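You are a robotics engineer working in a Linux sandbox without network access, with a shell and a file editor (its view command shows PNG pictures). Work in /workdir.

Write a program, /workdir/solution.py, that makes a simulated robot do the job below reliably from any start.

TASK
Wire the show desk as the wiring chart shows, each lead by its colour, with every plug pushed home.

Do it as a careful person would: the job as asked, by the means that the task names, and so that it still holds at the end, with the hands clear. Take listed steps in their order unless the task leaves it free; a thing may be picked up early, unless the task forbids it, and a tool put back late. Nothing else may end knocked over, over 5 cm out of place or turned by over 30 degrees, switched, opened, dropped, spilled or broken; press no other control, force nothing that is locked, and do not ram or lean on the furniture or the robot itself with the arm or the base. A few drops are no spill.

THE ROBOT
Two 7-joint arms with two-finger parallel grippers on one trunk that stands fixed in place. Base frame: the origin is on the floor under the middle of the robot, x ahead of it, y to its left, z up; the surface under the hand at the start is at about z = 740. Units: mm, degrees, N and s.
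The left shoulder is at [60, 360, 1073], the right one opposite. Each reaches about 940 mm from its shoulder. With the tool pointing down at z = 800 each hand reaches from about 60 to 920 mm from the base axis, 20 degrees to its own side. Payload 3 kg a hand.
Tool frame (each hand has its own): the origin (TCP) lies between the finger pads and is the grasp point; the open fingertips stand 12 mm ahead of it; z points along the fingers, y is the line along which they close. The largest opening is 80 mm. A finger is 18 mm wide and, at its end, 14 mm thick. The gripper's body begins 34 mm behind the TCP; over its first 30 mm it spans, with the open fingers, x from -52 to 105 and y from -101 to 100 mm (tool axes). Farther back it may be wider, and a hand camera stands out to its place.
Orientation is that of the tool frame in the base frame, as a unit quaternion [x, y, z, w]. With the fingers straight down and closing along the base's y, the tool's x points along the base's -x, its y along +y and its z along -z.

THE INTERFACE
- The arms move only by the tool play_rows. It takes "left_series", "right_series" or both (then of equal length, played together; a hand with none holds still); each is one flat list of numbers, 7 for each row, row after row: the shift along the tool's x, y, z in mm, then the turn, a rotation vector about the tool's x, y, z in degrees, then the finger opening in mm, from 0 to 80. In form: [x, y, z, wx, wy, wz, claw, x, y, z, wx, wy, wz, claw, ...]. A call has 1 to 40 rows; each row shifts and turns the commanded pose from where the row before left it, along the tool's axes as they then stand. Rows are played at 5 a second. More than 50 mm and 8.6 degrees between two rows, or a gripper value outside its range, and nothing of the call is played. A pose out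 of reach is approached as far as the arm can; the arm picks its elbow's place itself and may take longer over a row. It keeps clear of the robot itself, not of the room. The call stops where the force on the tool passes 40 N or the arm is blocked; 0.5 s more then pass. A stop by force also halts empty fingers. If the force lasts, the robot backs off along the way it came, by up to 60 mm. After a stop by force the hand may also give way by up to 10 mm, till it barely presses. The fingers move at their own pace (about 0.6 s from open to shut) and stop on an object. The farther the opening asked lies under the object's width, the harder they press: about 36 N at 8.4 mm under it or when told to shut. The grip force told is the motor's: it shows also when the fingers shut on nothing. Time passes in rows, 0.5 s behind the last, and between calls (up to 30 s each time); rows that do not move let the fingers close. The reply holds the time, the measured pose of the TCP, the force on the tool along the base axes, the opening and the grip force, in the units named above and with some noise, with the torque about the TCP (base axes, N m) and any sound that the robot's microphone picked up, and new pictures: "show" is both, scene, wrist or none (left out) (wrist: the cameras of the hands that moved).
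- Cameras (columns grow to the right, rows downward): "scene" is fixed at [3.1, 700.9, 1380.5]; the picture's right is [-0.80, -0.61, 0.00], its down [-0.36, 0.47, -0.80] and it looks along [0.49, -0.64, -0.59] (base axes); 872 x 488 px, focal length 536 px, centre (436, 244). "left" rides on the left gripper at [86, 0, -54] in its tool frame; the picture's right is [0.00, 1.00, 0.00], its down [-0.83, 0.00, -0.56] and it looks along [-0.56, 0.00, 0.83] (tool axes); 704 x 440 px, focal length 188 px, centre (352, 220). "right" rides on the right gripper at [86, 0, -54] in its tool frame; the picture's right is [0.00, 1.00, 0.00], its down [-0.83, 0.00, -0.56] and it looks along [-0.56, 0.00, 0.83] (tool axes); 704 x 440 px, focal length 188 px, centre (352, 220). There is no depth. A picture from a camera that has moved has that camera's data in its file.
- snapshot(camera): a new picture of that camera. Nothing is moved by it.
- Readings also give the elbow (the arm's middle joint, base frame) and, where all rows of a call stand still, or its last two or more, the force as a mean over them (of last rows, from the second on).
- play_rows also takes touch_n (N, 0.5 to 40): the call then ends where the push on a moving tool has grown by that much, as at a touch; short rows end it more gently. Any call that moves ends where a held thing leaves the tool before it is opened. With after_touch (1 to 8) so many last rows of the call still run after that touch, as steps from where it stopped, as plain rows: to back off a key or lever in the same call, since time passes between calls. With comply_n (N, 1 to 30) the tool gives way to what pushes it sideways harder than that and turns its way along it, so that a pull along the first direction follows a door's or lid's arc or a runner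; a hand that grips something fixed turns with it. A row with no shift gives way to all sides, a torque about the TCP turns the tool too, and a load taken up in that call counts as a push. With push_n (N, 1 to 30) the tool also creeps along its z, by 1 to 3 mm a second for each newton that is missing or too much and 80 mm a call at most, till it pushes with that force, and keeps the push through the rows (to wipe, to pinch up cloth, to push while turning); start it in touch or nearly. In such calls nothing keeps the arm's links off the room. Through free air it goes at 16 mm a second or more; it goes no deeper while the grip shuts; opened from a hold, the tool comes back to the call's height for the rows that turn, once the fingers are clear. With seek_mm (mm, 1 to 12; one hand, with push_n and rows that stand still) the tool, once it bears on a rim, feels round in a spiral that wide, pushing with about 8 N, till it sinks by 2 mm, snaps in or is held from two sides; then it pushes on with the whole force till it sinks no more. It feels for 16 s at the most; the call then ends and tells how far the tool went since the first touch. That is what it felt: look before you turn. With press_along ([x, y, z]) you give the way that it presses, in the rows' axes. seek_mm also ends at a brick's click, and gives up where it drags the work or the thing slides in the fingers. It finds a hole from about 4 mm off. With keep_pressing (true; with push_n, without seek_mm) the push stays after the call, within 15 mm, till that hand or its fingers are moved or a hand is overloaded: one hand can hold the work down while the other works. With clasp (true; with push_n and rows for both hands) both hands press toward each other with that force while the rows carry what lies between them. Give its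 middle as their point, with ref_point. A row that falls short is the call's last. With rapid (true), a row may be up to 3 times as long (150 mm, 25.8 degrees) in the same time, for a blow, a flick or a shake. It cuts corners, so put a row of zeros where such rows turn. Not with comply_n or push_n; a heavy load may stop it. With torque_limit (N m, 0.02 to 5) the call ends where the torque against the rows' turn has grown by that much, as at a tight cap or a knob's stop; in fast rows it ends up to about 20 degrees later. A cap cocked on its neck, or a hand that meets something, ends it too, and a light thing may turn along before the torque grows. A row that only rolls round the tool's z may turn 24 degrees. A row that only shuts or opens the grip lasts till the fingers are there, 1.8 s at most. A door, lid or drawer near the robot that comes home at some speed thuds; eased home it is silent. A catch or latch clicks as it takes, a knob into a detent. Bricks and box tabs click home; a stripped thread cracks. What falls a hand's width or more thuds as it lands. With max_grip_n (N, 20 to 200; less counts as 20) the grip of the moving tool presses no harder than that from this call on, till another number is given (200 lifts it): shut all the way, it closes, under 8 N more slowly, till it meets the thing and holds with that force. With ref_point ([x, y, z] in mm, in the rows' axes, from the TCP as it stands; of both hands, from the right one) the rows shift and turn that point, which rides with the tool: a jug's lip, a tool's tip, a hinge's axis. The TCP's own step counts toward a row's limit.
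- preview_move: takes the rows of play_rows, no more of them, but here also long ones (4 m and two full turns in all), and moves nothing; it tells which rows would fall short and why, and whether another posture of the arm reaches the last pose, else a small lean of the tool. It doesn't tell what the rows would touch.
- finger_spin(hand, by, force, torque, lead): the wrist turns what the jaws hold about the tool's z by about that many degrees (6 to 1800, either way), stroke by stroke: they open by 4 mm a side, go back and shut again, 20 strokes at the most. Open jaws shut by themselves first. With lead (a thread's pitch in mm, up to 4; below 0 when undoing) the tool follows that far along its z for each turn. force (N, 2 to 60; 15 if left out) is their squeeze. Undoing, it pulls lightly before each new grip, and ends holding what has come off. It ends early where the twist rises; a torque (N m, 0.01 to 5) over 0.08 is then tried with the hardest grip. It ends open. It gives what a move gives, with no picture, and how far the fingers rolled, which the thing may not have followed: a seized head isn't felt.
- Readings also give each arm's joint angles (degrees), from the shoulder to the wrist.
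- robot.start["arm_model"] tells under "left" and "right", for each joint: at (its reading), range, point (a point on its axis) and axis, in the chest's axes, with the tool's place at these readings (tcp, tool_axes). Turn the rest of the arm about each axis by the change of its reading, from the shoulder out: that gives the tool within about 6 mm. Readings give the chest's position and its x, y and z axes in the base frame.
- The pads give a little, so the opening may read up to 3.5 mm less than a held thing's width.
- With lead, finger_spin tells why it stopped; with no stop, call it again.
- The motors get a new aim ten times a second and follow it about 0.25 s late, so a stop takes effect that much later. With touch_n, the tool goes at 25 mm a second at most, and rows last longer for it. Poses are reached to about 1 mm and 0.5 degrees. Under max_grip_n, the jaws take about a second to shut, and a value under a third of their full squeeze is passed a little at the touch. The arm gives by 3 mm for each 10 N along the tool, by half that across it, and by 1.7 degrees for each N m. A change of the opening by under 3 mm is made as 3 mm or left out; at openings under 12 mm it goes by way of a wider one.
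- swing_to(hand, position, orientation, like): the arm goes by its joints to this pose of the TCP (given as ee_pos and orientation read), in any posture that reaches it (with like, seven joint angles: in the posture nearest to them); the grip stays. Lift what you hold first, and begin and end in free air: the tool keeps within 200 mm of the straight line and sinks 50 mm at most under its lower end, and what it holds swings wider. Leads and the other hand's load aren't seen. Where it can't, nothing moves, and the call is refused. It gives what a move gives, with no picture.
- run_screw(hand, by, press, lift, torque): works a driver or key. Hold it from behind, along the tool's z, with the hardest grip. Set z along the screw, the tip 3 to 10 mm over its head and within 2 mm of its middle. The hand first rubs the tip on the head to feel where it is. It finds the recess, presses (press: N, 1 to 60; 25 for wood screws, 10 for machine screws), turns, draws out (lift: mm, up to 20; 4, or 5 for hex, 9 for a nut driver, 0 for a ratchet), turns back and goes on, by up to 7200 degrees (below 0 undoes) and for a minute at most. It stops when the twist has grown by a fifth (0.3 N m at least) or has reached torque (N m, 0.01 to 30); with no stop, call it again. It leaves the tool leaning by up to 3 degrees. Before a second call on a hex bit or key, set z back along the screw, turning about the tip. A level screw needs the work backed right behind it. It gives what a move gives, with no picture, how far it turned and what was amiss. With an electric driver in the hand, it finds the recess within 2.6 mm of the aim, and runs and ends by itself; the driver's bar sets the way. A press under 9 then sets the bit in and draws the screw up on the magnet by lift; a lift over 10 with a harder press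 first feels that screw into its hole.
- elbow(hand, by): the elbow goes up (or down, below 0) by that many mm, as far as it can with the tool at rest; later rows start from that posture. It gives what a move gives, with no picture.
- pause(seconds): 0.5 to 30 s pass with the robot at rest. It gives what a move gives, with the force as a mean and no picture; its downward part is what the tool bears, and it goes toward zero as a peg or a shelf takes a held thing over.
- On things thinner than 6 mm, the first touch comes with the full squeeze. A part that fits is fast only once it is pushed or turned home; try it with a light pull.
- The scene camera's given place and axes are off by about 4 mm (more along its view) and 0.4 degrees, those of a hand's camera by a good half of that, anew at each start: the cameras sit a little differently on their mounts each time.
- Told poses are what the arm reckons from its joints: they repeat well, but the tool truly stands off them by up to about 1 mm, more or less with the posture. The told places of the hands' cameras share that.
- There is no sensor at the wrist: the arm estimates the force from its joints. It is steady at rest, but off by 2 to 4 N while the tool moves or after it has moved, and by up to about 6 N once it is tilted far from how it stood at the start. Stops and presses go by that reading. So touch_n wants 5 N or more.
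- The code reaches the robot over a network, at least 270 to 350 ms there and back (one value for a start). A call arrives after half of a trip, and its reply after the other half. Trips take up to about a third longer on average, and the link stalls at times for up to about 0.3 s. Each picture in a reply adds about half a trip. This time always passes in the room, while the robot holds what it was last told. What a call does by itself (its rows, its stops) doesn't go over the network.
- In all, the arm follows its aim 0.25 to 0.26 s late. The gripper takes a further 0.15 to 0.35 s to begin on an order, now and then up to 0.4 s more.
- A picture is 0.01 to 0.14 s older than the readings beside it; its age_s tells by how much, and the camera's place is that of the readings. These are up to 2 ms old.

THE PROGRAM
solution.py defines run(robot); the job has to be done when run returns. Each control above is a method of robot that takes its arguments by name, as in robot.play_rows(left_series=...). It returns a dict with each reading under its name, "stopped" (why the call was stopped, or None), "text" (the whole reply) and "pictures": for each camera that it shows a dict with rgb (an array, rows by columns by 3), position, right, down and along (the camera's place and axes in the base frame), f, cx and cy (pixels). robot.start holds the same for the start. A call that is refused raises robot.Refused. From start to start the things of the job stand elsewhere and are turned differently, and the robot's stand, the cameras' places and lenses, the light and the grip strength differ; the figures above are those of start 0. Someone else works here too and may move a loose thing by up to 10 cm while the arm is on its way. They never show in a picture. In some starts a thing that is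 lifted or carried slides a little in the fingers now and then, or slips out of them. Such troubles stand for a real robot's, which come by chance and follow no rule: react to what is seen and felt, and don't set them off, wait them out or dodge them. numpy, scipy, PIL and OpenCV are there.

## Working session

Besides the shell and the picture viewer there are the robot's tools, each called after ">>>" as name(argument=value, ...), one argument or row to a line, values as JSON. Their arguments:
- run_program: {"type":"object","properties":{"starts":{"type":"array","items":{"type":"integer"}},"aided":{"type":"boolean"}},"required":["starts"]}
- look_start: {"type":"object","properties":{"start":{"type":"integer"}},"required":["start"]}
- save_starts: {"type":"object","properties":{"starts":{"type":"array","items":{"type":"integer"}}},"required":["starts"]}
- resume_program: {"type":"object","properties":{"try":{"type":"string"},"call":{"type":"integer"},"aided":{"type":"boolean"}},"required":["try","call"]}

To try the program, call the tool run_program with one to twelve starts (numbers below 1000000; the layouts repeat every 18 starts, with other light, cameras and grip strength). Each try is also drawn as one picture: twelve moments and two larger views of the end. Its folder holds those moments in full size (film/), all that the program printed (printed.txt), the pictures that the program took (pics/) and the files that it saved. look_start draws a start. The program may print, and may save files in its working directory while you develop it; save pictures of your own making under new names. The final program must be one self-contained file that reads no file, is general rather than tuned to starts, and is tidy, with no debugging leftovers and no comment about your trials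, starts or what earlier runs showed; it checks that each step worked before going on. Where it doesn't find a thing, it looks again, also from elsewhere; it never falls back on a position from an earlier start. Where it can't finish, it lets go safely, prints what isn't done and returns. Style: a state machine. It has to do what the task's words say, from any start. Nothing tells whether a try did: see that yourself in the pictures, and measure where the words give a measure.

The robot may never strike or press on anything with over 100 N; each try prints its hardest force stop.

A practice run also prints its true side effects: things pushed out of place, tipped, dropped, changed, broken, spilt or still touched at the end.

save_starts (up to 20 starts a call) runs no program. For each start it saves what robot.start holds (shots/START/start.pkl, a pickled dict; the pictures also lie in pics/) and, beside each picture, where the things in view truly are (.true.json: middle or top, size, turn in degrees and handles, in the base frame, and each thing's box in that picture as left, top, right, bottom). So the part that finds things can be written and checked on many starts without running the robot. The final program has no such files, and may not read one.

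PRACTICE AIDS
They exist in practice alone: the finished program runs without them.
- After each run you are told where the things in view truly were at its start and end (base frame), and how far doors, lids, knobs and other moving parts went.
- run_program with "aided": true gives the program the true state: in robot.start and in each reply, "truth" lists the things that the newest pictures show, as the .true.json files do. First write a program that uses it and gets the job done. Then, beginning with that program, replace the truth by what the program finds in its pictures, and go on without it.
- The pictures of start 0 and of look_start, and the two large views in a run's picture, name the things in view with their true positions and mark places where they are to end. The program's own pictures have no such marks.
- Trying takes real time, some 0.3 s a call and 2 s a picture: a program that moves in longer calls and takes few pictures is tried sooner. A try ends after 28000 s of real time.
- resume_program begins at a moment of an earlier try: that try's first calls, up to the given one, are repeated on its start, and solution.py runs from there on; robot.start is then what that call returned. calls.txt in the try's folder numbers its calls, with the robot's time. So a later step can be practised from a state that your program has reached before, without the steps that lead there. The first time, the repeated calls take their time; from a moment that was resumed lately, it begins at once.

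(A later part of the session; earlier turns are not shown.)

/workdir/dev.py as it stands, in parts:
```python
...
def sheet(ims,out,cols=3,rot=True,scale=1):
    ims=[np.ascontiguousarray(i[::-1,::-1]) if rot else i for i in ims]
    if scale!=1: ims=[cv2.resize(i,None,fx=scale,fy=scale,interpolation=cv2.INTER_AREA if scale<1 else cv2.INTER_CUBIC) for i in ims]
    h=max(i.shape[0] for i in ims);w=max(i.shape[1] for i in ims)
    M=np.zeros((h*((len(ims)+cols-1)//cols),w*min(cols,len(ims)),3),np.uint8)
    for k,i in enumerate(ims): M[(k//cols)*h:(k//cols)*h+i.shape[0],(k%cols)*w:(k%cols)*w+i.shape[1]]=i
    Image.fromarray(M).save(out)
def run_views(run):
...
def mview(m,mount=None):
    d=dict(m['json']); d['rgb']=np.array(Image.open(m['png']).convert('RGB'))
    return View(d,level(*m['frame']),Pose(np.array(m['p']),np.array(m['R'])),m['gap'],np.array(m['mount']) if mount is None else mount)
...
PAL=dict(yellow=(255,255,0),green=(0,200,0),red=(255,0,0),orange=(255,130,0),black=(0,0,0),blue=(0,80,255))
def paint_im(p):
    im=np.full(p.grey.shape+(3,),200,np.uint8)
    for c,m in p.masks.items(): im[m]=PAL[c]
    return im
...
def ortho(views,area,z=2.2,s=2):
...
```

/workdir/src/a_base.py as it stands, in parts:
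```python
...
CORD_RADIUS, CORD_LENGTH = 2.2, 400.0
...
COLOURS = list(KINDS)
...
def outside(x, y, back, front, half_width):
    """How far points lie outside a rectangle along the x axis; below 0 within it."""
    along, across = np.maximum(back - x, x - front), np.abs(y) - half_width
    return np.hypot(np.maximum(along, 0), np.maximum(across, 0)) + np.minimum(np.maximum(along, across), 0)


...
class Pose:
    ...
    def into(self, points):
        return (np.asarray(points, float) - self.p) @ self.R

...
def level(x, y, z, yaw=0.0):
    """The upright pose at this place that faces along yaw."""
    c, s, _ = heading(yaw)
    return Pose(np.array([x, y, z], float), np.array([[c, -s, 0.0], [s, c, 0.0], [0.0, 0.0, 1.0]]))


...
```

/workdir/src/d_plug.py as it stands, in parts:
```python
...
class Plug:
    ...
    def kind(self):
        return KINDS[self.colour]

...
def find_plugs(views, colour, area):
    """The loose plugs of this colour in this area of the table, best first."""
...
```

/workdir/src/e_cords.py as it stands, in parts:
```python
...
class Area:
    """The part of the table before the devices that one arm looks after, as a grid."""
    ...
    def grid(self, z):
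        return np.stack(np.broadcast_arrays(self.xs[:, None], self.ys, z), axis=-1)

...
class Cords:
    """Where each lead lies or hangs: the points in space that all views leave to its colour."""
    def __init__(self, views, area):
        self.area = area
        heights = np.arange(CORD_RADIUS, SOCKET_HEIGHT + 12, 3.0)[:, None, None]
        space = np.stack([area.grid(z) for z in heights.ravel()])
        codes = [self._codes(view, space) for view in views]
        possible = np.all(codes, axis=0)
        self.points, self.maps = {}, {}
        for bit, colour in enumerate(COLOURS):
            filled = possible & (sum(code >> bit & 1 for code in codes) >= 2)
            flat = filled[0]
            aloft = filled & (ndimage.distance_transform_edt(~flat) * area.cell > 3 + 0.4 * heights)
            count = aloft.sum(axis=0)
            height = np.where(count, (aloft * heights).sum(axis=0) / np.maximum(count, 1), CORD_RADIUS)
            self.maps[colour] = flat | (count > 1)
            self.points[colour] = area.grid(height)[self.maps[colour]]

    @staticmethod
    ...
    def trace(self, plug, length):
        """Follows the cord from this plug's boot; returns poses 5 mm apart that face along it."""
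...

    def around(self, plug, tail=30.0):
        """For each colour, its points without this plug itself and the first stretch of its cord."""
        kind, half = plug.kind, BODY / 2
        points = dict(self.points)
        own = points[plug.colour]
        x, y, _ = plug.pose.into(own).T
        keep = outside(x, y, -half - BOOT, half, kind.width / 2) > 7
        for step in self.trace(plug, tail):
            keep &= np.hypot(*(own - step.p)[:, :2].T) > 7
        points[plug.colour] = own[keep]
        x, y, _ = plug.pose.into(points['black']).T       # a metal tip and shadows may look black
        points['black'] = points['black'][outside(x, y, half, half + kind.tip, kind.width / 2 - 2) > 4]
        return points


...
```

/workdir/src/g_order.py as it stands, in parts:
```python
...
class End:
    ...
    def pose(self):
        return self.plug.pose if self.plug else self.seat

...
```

View /workdir/v/a.png

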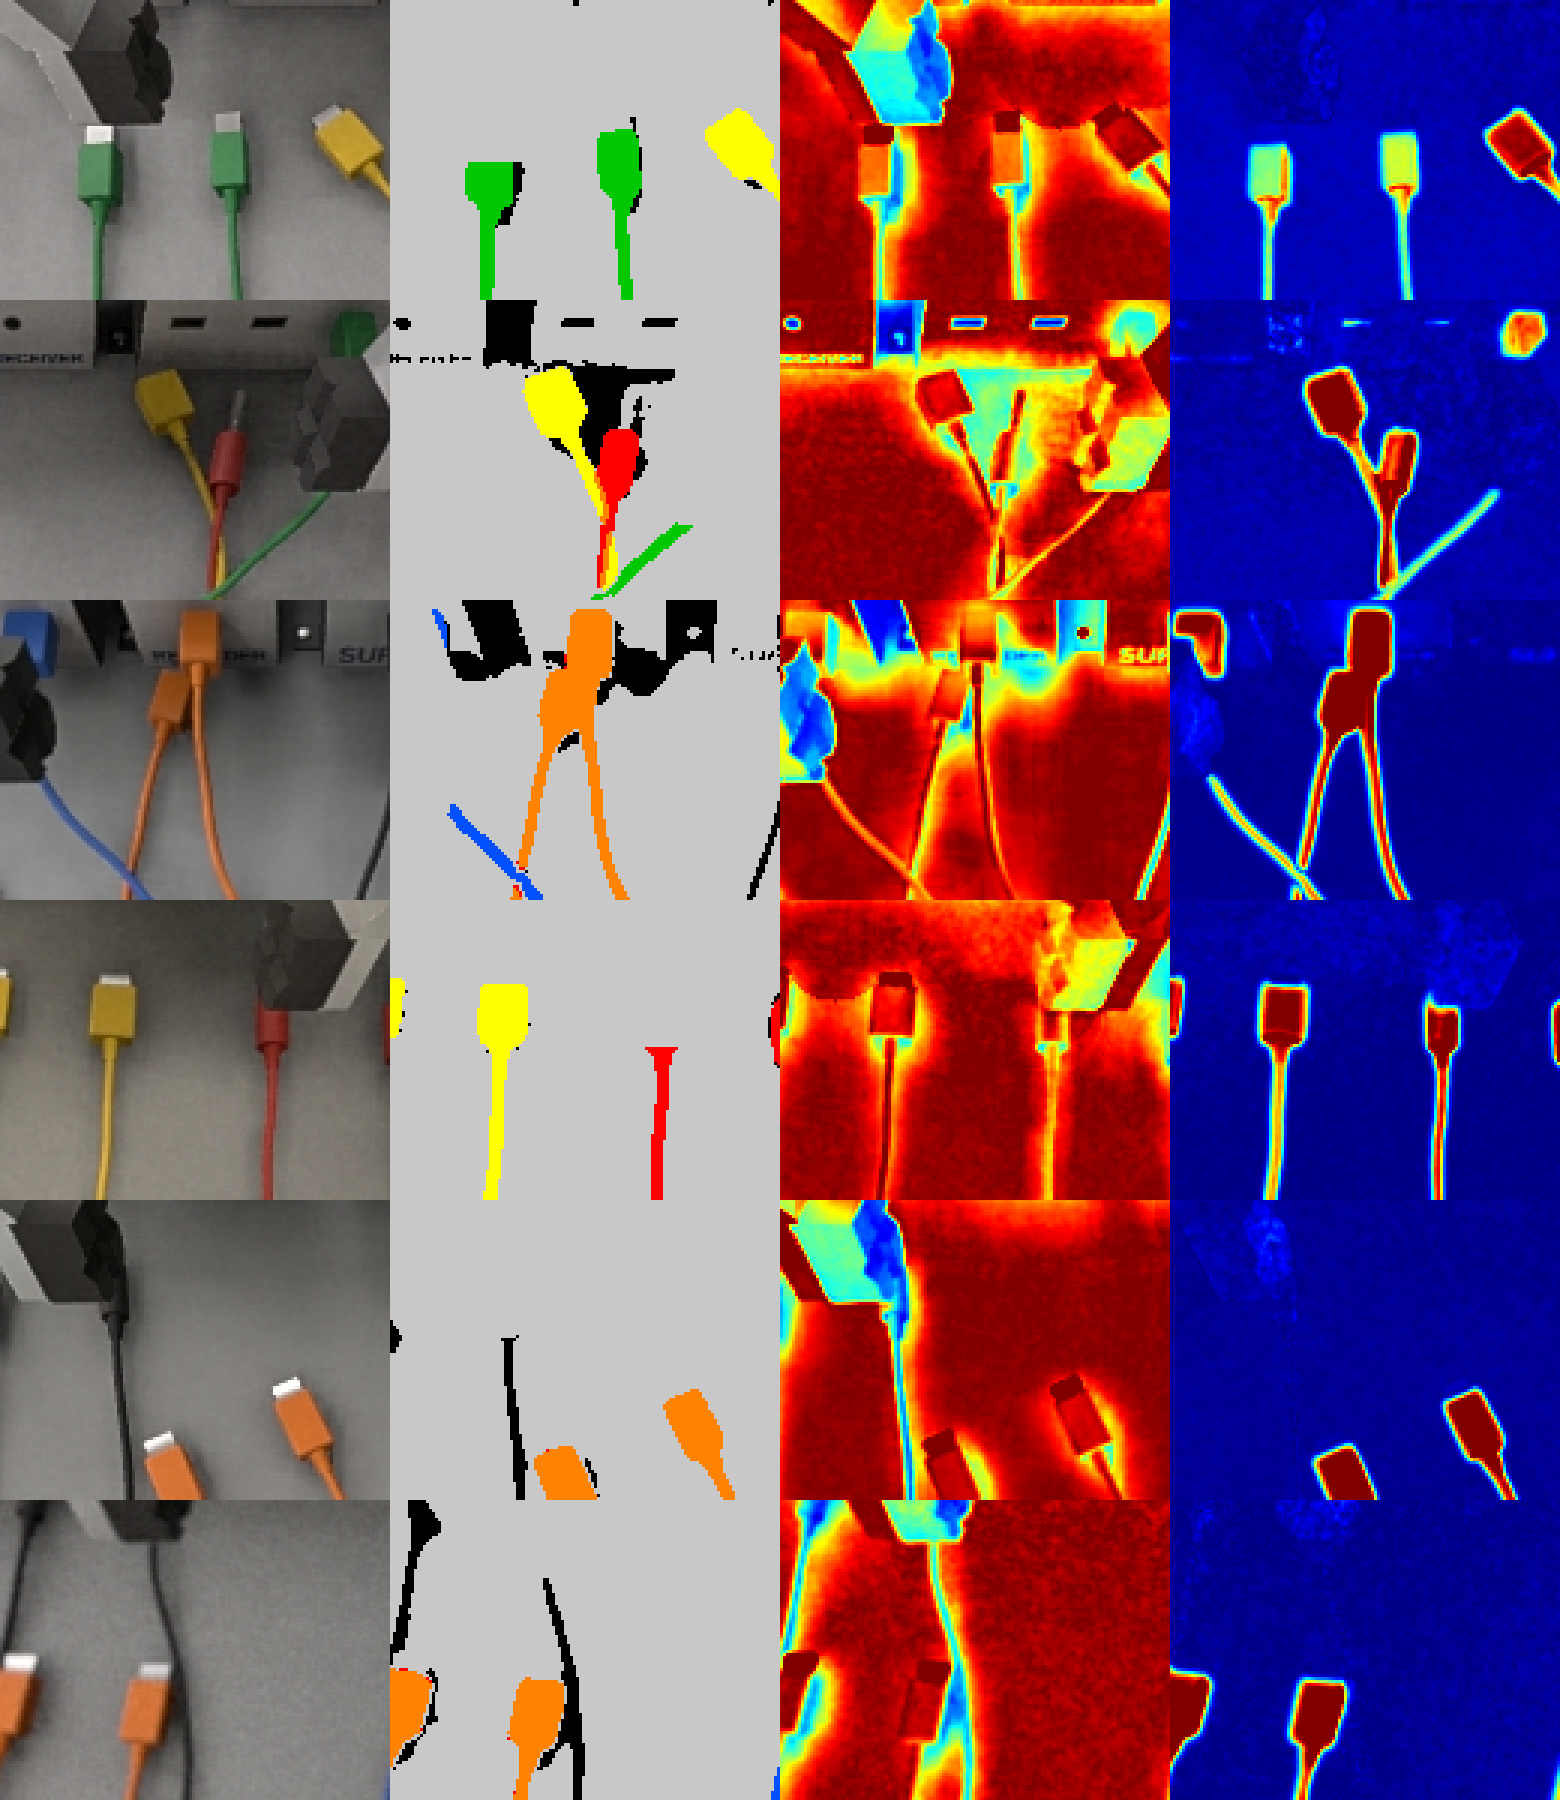

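```bash
cd /workdir && python3 - <<'EOF'
import re
p='src/e_cords.py'; s=open(p).read()
s=s.replace("""        possible = np.all(codes, axis=0)
        self.points, self.maps = {}, {}
        for bit, colour in enumerate(COLOURS):
            filled = possible & (sum(code >> bit & 1 for code in codes) >= 2)
""","""        possible = np.all(codes, axis=0)
        needed = np.where((heights == CORD_RADIUS) & (area.xs[:, None] < -240), 1, 2)
        self.points, self.maps = {}, {}
        for bit, colour in enumerate(COLOURS):
            filled = possible & (sum(code >> bit & 1 for code in codes) >= needed)
""")
s=s.replace("""    def around(self, plug, tail=30.0):""","""    def drop_shadows(self, plugs):
        \"\"\"Shadows look black, too: keeps only those black points that lie along these plugs' cord.\"\"\"
        points = self.points['black']
        keep = np.zeros(len(points), bool)
        for plug in plugs:
            for step in self.trace(plug, CORD_LENGTH):
                keep |= np.hypot(*(points - step.p)[:, :2].T) < 4
        self.points['black'] = points[keep]

    def around(self, plug, tail=30.0):""")
s=s.replace("""        points[plug.colour] = own[keep]
        x, y, _ = plug.pose.into(points['black']).T       # a metal tip and shadows may look black
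        points['black'] = points['black'][outside(x, y, half, half + kind.tip, kind.width / 2 - 2) > 4]
        return points
""","""        return {**self.points, plug.colour: own[keep]}
""").replace("""        points = dict(self.points)
        own = points[plug.colour]
""","""        own = self.points[plug.colour]
""")
open(p,'w').write(s)
EOF
cat > t_tr.py <<'EOF'
from dev import *
import re
from multiprocessing import Pool
def surveys(run):
    out=[]
    for l in open(f'runs/{run}/log.txt'):
        m=re.match(r'[\d.]+ survey v(\d+) (.*)\|',l)
        if m: out.append((int(m[1]),m[2]))
    return out
YS=dict(Km=-16,Kd=-259)
def work(a):
    run,i,txt,ky=a
    V=run_views(run);views=[mview(m) for m in V[i:i+3]]
    A=Area(-1);C=Cords(views,A);im,f=ortho(views,A,s=0.9)
    plugs=[]
    for n in ('Km','Kd'):
        m=re.search(n+r'\(([^)]*)\)',txt)
        if m: x,y,z,yaw,_=map(float,m[1].split(',')); plugs.append(Plug('black',level(x,y,z,yaw)))
        elif n+'=' in txt: plugs.append(Plug('black',level(-14,ky[n],32)))
    raw=C.points['black'].copy(); C.drop_shadows(plugs)
    for q in f(raw): im[int(q[1]),int(q[0])]=(0,255,255)
    for q in f(C.points['black']): im[int(q[1]),int(q[0])]=(255,0,255)
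    im=np.ascontiguousarray(im[:,40:480])
    cv2.putText(im,f'{run[9:]}:{i}',(3,300),0,.45,(255,255,255),1)
    return im
jobs=[]
for run in sys.argv[1:]:
    t=open(f'runs/{run}/log.txt').read(); ky={n:float(re.search(n+r'(-?[\d.]+) ',t)[1]) for n in YS}
    S=[s for s in surveys(run) if 'Km' in s[1]]
    jobs+=[(run,i,txt,ky) for i,txt in S[::max(1,len(S)//5)][:6]]
with Pool(8) as p: ims=p.map(work,jobs)
sheet(ims,'v/a.png',4,rot=False)
EOF
nproc; python3 t_tr.py 006_start0 006_start4 006_start8 006_start14
```

```text
2multiprocessing.pool.RemoteTraceback: 
"""
Traceback (most recent call last):
  File "/workdir/t_tr.py", line 21, in work
    for q in f(raw): im[int(q[1]),int(q[0])]=(0,255,255)
                     ~~^^^^^^^^^^^^^^^^^^^^^
IndexError: index 306 is out of bounds for axis 0 with size 306
"""

The above exception was the direct cause of the following exception:

Traceback (most recent call last):
  File "/workdir/t_tr.py", line 31, in <module>
    with Pool(8) as p: ims=p.map(work,jobs)
                           ~~~~~^^^^^^^^^^^
IndexError: index 306 is out of bounds for axis 0 with size 306
```

View /workdir/v/a.png

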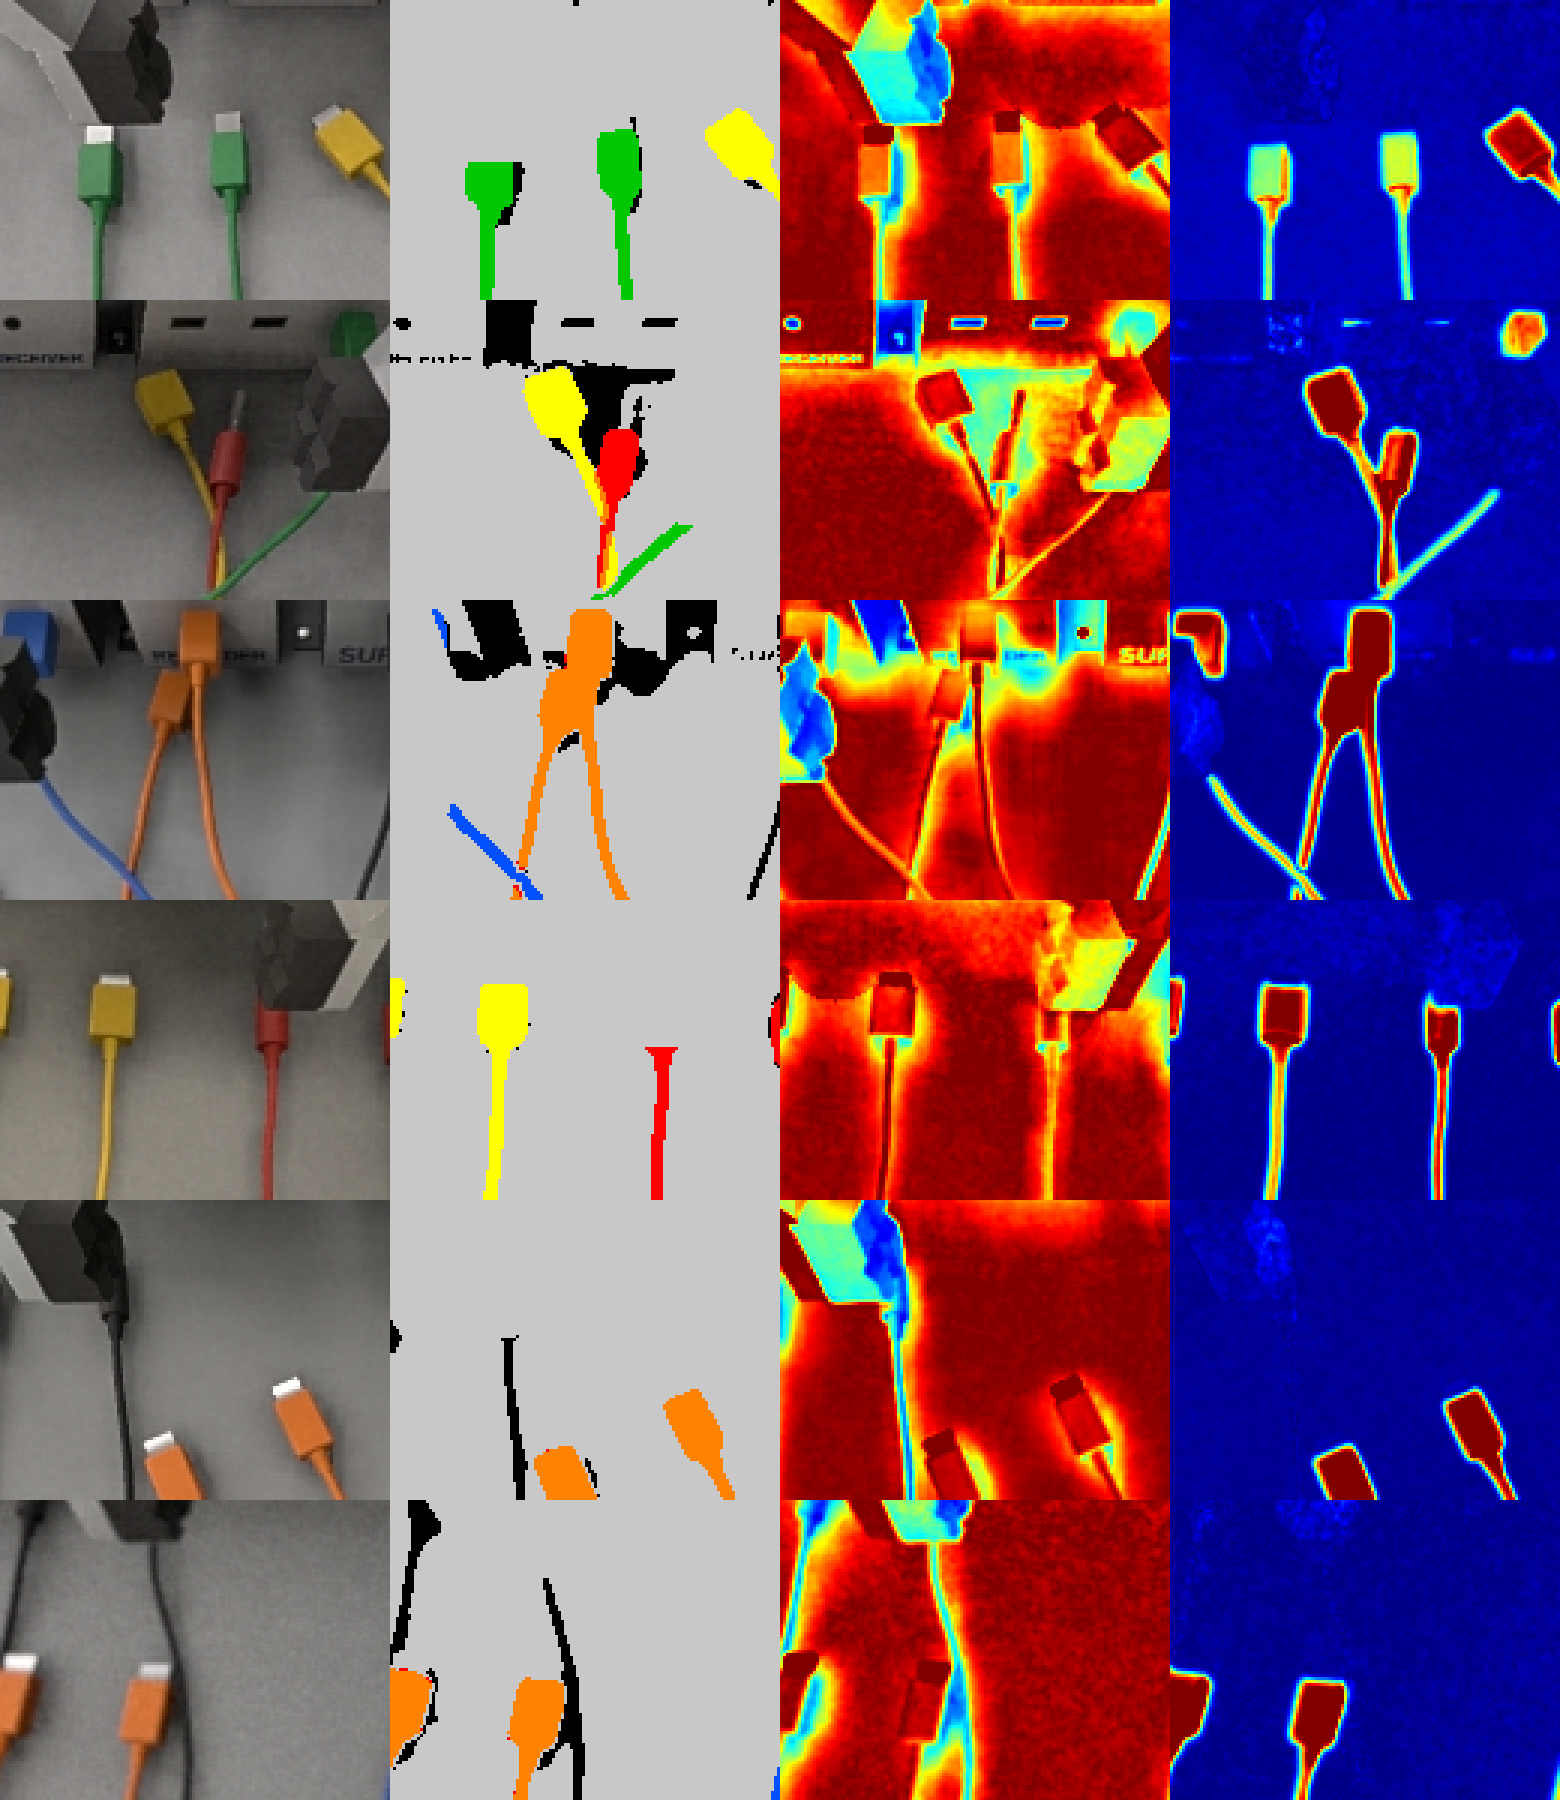

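```bash
cd /workdir && sed -i 's/im\[int(q\[1\]),int(q\[0\])\]/im[min(int(q[1]),305),min(int(q[0]),im.shape[1]-1)]/g; s/Pool(8)/Pool(2)/; s/\[:6\]\]/[:5]]/' t_tr.py && rm -f v/a.png && python3 t_tr.py 006_start0 006_start4 006_start8 006_start14 && echo ok
```

```text
ok
```

View /workdir/v/a.png

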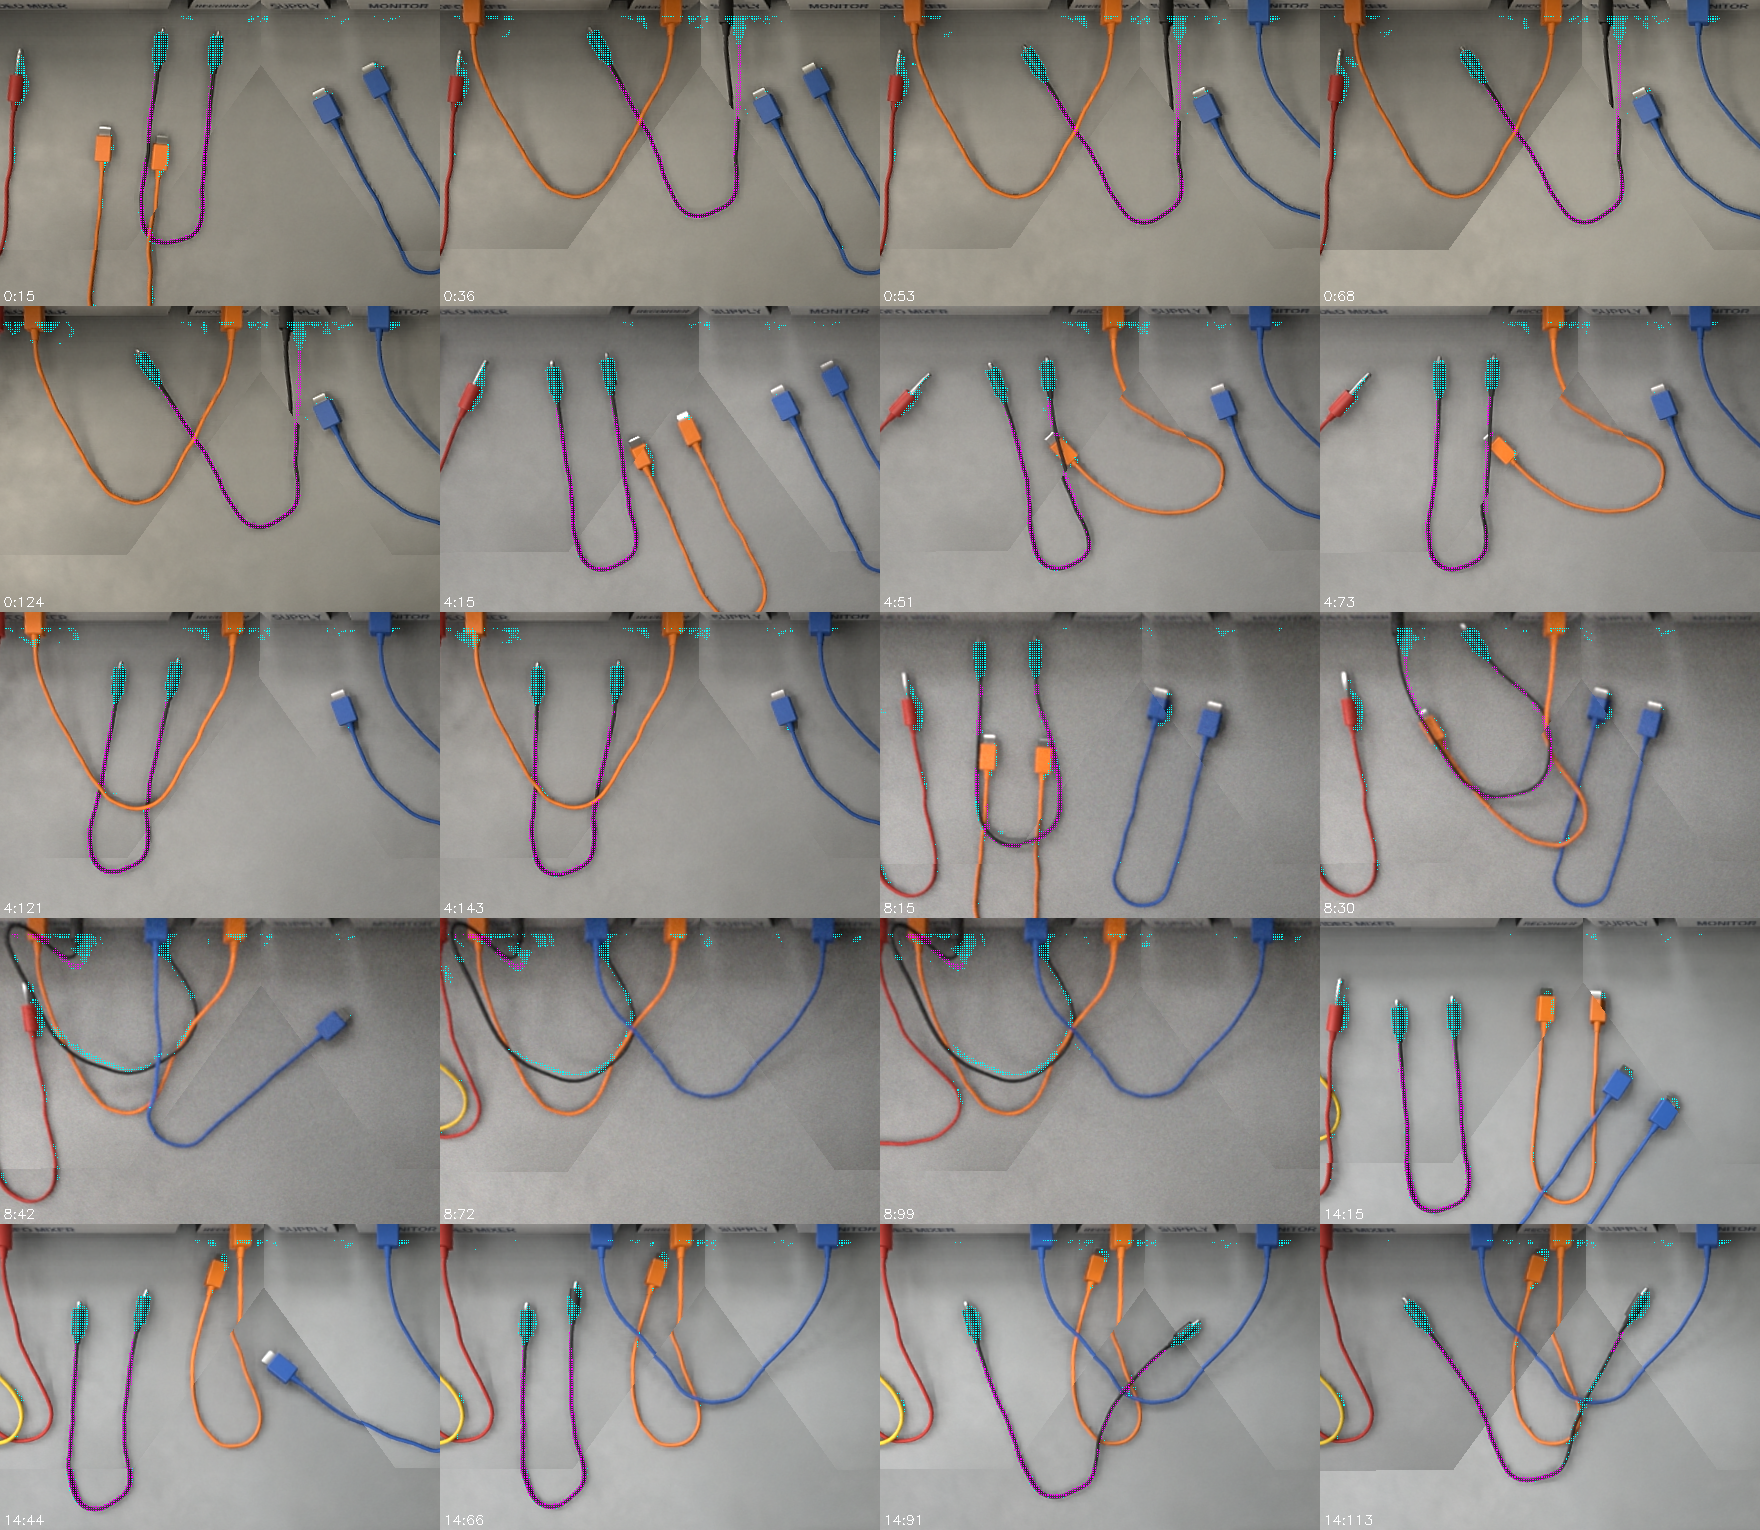

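```bash
cd /workdir && cat > lg.sh <<'EOF'
#!/bin/bash
# compact log: lg.sh run [from to]
grep -v -e 'fit hover' -e 'choose cpu' -e 'find_' runs/$1/log.txt | sed -E -e 's/ cpu [0-9.]*//' -e 's/stopped in row [0-9]+ \((left|right) hand\)//' -e 's/,(1\.00|0\.9[0-9])\)/)/g' -e 's/ \| ([a-z]{3}[-+][0-9.]+\/[0-9.]+\/[0-9.]+ ?)* *->/ ->/' -e 's/ -> (choose|pick|lift|let_go)$//' -e 's/the force on the tool changed by as much as was asked.*/TOUCH/' -e 's/ +/ /g' | awk -v a=${2:-0} -v b=${3:-99999} '{t=($1 ~ /^[0-9.]+$/)?$1:t; if(t>=a && t<=b) print}' | cut -c1-220
EOF
chmod +x lg.sh; ./lg.sh 006_start8 0 330 | grep -v -e 'fit hand' -e ' pick tcp' -e ' push tcp' -e "snap"; echo; ./lg.sh 006_start4 0 330 | grep -v -e 'fit hand' -e ' pick tcp' -e ' push tcp' -e snap
```

```text
50.1 survey v15 Om(-150,-46,6.1,-3) Od(-153,-107,6.7,-4) Km(-43,-37,7.2,3) Kd(-41,-98,6.9,2) Bm(-97,-235,6.9,-15) Bd(-112,-294,6.3,-14)
63.5 survey v18 Ym(-97,153,7.6,-3) Yd(-94,212,6.9,-3) Gm(-136,317,7.5,-27) Gd(-109,371,6.9,-27) Rm(-102,37,9.7,6) Rd(-110,96,9.3,7)
56.1 choose Od try1 at [-156.5 -106.5 18.5] yaw -4 tilt 8 gap 26 cost 0.30 | Yd:0.3 Gm:0.3 Gd:0.3 Rm:X Om:0.3 Od:0.3 Bm:0.3
111.4 survey v24 Om(-130,-61,5.5,22) Od= Km(-42,-35,7.0,6) Kd(-26,-96,7.4,35) Bm(-97,-235,6.6,-15) Bd(-112,-294,6.2,-14)
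111.4 choose Km try1 at [-45.4 -35.8 14.3] yaw 6 tilt 8 gap 22 cost 0.00 | Yd:0.3 Gm:0.3 Gd:0.3 Rm:X Om:0.3 Kd:0.6 Bm:0.3
153.7 survey v30 Om(-121,-51,6.2,32,0.84) Od= Km= Kd(-25,-98,7.4,39) Bm(-97,-236,6.4,-15) Bd(-112,-294,6.0,-14)
153.7 choose Bm try1 at [-100. -234.7 18.5] yaw -15 tilt 8 gap 30 cost 0.30 | Yd:0.3 Gm:0.3 Gd:0.3 Rm:X Om:X Kd:X Bm:0.3
186.1 survey v36 Om(-108,-36,7.0,33) Od= Km= Kd(-104,92,5.8,-172,0.89) Bm= Bd(-111,-294,6.4,-28)
186.1 choose Om try1 at [-110.1 -38. 18.5] yaw 33 tilt 8 gap 26 cost 0.30 | Yd:0.3 Gm:0.3 Gd:0.3 Rm:X Rd:X Om:0.3 Kd:X
 ! short 212.9 [-17.9 17.6 87.4] [3. 0.2]
220.3 survey v42 Om= Od= Km= Kd(-83,96,5.3,8,0.81) Bm= Bd(-108,-295,6.5,-48)
220.3 choose Bd try1 at [-110.5 -292.9 14.3] yaw -48 tilt 8 gap 30 cost 0.00 | Yd:0.3 Gm:0.3 Gd:0.3 Rm:X Rd:X Kd:X
256.1 survey v48 Om= Od= Km= Kd(-101,92,6.4,13) Bm= Bd=
256.1 choose Kd try1 | Yd:0.3 Gm:0.3 Gd:0.3 Rm:X Rd:X Kd:X
268.2 survey v51 Ym(-97,153,7.7,-3) Yd(-94,212,6.9,-3) Gm(-136,317,7.5,-27) Gd(-109,371,6.9,-27) Rm(-102,36,9.7,6) Rd(-110,96,9.3,7)
268.2 choose Ym try1 at [-99.9 152.8 14.8] yaw -3 tilt 8 gap 30 cost 0.00 | Yd:0.3 Gm:0.3 Gd:0.3 Rm:X Rd:X Kd:X
305.1 survey v57 Ym= Yd(-91,214,6.9,11) Gm(-136,317,7.7,-27) Gd(-109,371,7.0,-27) Rm(-102,37,9.7,6) Rd(-111,96,9.2,7)
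305.1 choose Rm try1 at [-140.8 31.4 14.3] yaw 10 tilt 8 gap 14 cost 0.38 TUG to [-249.8 16.4 21.3] | Gm:0.3 Gd:0.3 Rm:X Rd:X Kd:X -> tug
322.1 tug tcp [-249.2 16.7 16. ] yaw 9.8 tilt 7.9 gap 3.1

51.2 survey v15 Om(-157,-150,6.6,25) Od(-132,-204,6.4,25) Km(-74,-54,6.7,9) Kd(-65,-113,6.9,9) Bm(-101,-311,7.1,27) Bd(-74,-365,6.9,26)
64.1 survey v18 Ym(-66,157,6.8,-30) Yd(-37,209,7.0,-29) Gm(-90,343,7.3,4) Gd(-95,403,6.9,4) Rm(-90,39,8.0,-25) Rd(-65,94,8.0,-25)
64.1 choose Ym try1 at [-68.9 158.5 14.3] yaw -30 tilt 8 gap 30 cost 0.00 | Yd:0.7 Gm:0.3 Gd:0.3 Om:0.3
97.7 survey v24 Ym= Yd(-35,209,6.9,-16) Gm(-90,343,7.6,4) Gd(-95,403,7.2,4) Rm(-90,39,7.9,-25) Rd(-65,94,7.9,-25)
97.7 choose Rd try1 at [-67.3 95.4 14.3] yaw -25 tilt 8 gap 24 cost 0.00 | Yd:X Gm:0.3 Gd:0.3 Om:0.3
133.3 survey v30 Ym= Yd(-15,210,7.5,-8) Gm(-90,343,7.8,4) Gd(-95,403,7.4,4) Rm(-97,47,8.1,-42) Rd=
147.2 survey v33 Om(-157,-150,6.8,25) Od(-131,-204,6.5,25) Km(-74,-54,6.9,9) Kd(-65,-113,7.0,9) Bm(-101,-311,7.1,26) Bd(-74,-365,6.8,26)
147.2 choose Od try1 at [-134.2 -205. 14.3] yaw 25 tilt 8 gap 26 cost 0.00 | Yd:X Gm:0.3 Gd:0.3 Rm:X Om:0.3
180.5 survey v39 Om(-155,-143,6.3,32) Od= Km(-74,-54,6.7,9) Kd(-65,-113,6.8,9) Bm(-101,-311,7.1,27) Bd(-74,-365,6.9,26)
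180.5 choose Kd try1 at [ -68.3 -113.4 14.3] yaw 9 tilt 8 gap 22 cost 0.00 | Yd:X Gm:0.3 Gd:0.3 Rm:X Om:0.3
199.3 line_up -> lay_down
206.9 lay_down tcp [ -73.2 -112.1 14.4] yaw -0.1 tilt 8.3 gap 11.6
216.5 survey v45 Om(-150,-129,6.2,45) Od= Km(-75,-56,6.8,22) Kd(-69,-112,8.3,4) Bm(-101,-311,7.0,26) Bd(-74,-365,6.8,26)
216.5 choose Bd try1 at [ -76.8 -366.3 14.3] yaw 26 tilt 8 gap 30 cost 0.00 | Yd:X Gm:0.3 Gd:0.3 Rm:X Om:X
249.7 survey v51 Om(-150,-129,6.3,45,0.86) Od= Km(-75,-56,7.0,22) Kd(-69,-112,8.4,4) Bm(-100,-309,7.0,21) Bd=
249.7 choose Km try1 at [-77.7 -57.1 14.3] yaw 22 tilt 8 gap 22 cost 0.00 | Yd:X Gm:0.3 Gd:0.3 Rm:X Om:X
263.0 carry -> lay_down
268.2 lay_down tcp [-72.3 -55.7 14.8] yaw 0.0 tilt 8.0 gap 11.6
279.1 survey v56 Om(-150,-129,6.4,44) Od= Km(-69,-56,7.0,-5) Kd(-65,-115,7.0,-11) Bm(-100,-309,7.1,21) Bd=
279.1 choose Kd try2 at [ -67.7 -114.3 14.3] yaw -11 tilt 8 gap 22 cost 0.00 | Yd:X Gm:0.3 Gd:0.3 Rm:X
297.7 line_up -> lay_down
305.2 lay_down tcp [ -72.7 -114.5 14.3] yaw 0.1 tilt 8.0 gap 11.6
316.2 survey v62 Om(-149,-127,5.9,47) Od= Km(-68,-58,6.6,18) Kd(-68,-114,8.1,4) Bm(-100,-310,6.6,21) Bd=
316.2 choose Kd try3 at [ -71.3 -114.4 14.7] yaw 4 tilt 8 gap 22 cost 0.00 | Yd:X Gm:0.3 Gd:0.3 Rm:X Om:0.3
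```

```bash
cd /workdir && python3 - <<'EOF'
p='src/e_cords.py'; s=open(p).read()
s=s.replace("""            self.maps[colour] = flat | (count > 1)
            self.points[colour] = area.grid(height)[self.maps[colour]]
""","""            self.maps[colour] = flat | (count > 0)
            self.points[colour] = area.grid(height)[flat | (count > 1)]
""")
open(p,'w').write(s)
EOF
cat > t_tl.py <<'EOF'
from dev import *
import re
from multiprocessing import Pool
def work(a):
    run,i=a
    V=run_views(run);views=[mview(m) for m in V[i:i+3]]
    A=Area(-1);C=Cords(views,A)
    return f'{run[9:]}:{i} '+' '.join(f'({p.pose.p[0]:.0f},{p.pose.p[1]:.0f} m{p.match:.2f} n{len(C.trace(p,100))})' for p in find_plugs(views,'black',A))
jobs=[]
for run in sys.argv[1:]:
    S=[int(m[1]) for l in open(f'runs/{run}/log.txt') if (m:=re.match(r'[\d.]+ survey v(\d+) .*Km',l))]
    jobs+=[(run,i) for i in S]
with Pool(2) as p: R=p.map(work,jobs)
for r in R:
    if re.search(r' n(\d|1[0-8])\)',r): print(r)
print(len(R))
EOF
python3 t_tl.py 006_start0 006_start4 006_start8 006_start14
```

```text
0:15 (-48,-164 m1.00 n20) (-46,-104 m1.00 n16) (-63,45 m0.55 n4)
0:24 (-43,-103 m1.00 n20) (-63,45 m0.57 n4)
0:30 (-41,-103 m1.00 n20) (-55,105 m0.60 n4)
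0:36 (-41,-102 m1.00 n20) (-61,105 m0.61 n3)
0:41 (-67,-98 m1.00 n20) (-61,45 m0.62 n5)
0:47 (-68,-98 m1.00 n20) (-66,46 m0.56 n2)
0:53 (-60,-96 m1.00 n20) (-60,45 m0.56 n5)
0:58 (-70,-96 m1.00 n20) (-61,44 m0.61 n5) (-60,105 m0.57 n3)
0:63 (-68,-95 m1.00 n20) (-58,106 m0.59 n3) (-61,44 m0.57 n5)
0:68 (-62,-95 m1.00 n20) (-56,106 m0.69 n4) (-6,-362 m0.56 n0)
0:74 (-67,-92 m1.00 n20) (-58,106 m0.59 n4) (-62,45 m0.57 n4)
0:119 (-66,-91 m1.00 n20) (-8,-349 m0.62 n0)
4:15 (-65,-113 m1.00 n20) (-74,-54 m1.00 n20) (-69,23 m0.67 n3) (-44,80 m0.66 n2)
4:51 (-69,-112 m1.00 n9) (-75,-56 m1.00 n20)
4:62 (-68,-114 m1.00 n8) (-68,-58 m1.00 n20)
4:68 (-69,-114 m1.00 n6) (-70,-60 m1.00 n20)
4:121 (-64,-118 m1.00 n20) (-68,-58 m1.00 n18)
4:132 (-67,-121 m1.00 n20) (-70,-47 m1.00 n18)
4:175 (-68,-123 m1.00 n17) (-70,-25 m1.00 n20)
4:185 (-99,-63 m1.00 n0) (-78,-26 m1.00 n20)
8:15 (-41,-98 m1.00 n20) (-43,-37 m1.00 n12) (-102,92 m0.88 n2) (-87,96 m0.79 n4)
8:24 (-42,-35 m1.00 n8) (-26,-96 m1.00 n20) (-107,90 m0.94 n3) (-91,95 m0.82 n3)
8:30 (-25,-98 m0.99 n20) (-99,93 m0.88 n1)
8:36 (-104,92 m0.89 n2) (-87,95 m0.81 n4)
8:42 (-83,96 m0.81 n4) (-105,25 m0.73 n5)
8:48 (-101,92 m0.90 n2) (-18,-105 m0.64 n0)
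8:72 (-47,93 m0.58 n4)
8:93 (-24,-107 m0.62 n0)
8:102 (-18,-106 m0.63 n0)
14:27 (-103,-15 m1.00 n20) (-99,-75 m1.00 n20) (-66,128 m0.90 n0)
14:44 (-98,-14 m1.00 n20) (-85,-83 m1.00 n20) (-67,128 m0.91 n0)
14:61 (-99,-22 m1.00 n20) (-77,-73 m1.00 n20) (-69,125 m0.92 n0)
14:72 (-98,-26 m1.00 n20) (-98,-77 m1.00 n20) (-67,127 m0.89 n4)
14:96 (-96,-31 m1.00 n20) (-101,-267 m1.00 n20) (-69,126 m0.94 n0)
14:102 (-96,-32 m1.00 n20) (-100,-268 m1.00 n20) (-68,126 m0.96 n3)
14:107 (-99,-31 m1.00 n20) (-64,128 m0.79 n0) (-96,-264 m0.77 n20)
14:113 (-90,-33 m1.00 n20) (-82,-279 m0.95 n6)
14:118 (-97,-32 m1.00 n20) (-80,-275 m0.99 n0)
14:166 (-75,-41 m1.00 n20) (-59,118 m0.69 n0)
73
```

```bash
cd /workdir && cat > t_m.py <<'EOF'
from dev import *
ims=[]
for a in sys.argv[1:]:
    run,i=a.split(':');i=int(i);run='006_start'+run;V=run_views(run);views=[mview(m) for m in V[i:i+3]]
    A=Area(-1);C=Cords(views,A);im,f=ortho(views,A,s=1.5)
    m=np.full(C.maps['black'].shape+(3,),220,np.uint8)
    for c in COLOURS[::-1]: m[C.maps[c]]=PAL[c]
    m[C.maps['black']]=0
    m=cv2.resize(m[::-1,::-1],None,fx=3,fy=3,interpolation=cv2.INTER_NEAREST); m=np.vstack([np.zeros((27,)+m.shape[1:],np.uint8),m])
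    for p in find_plugs(views,'black',A):
        for s in C.trace(p,400): q=f(s.p); cv2.circle(m,(int(q[0]),int(q[1])),1,(255,0,255),-1)
    pm=[paint_im(v.paint)[::-1,::-1] for v in views]
    ims+=[im[:430,130:700],m[:430,130:700],pm[1][:430,70:640]]
sheet(ims,'v/a.png',3,rot=False)
EOF
python3 t_m.py 4:62 4:185 14:118 8:24
```

```text
(no output)
```

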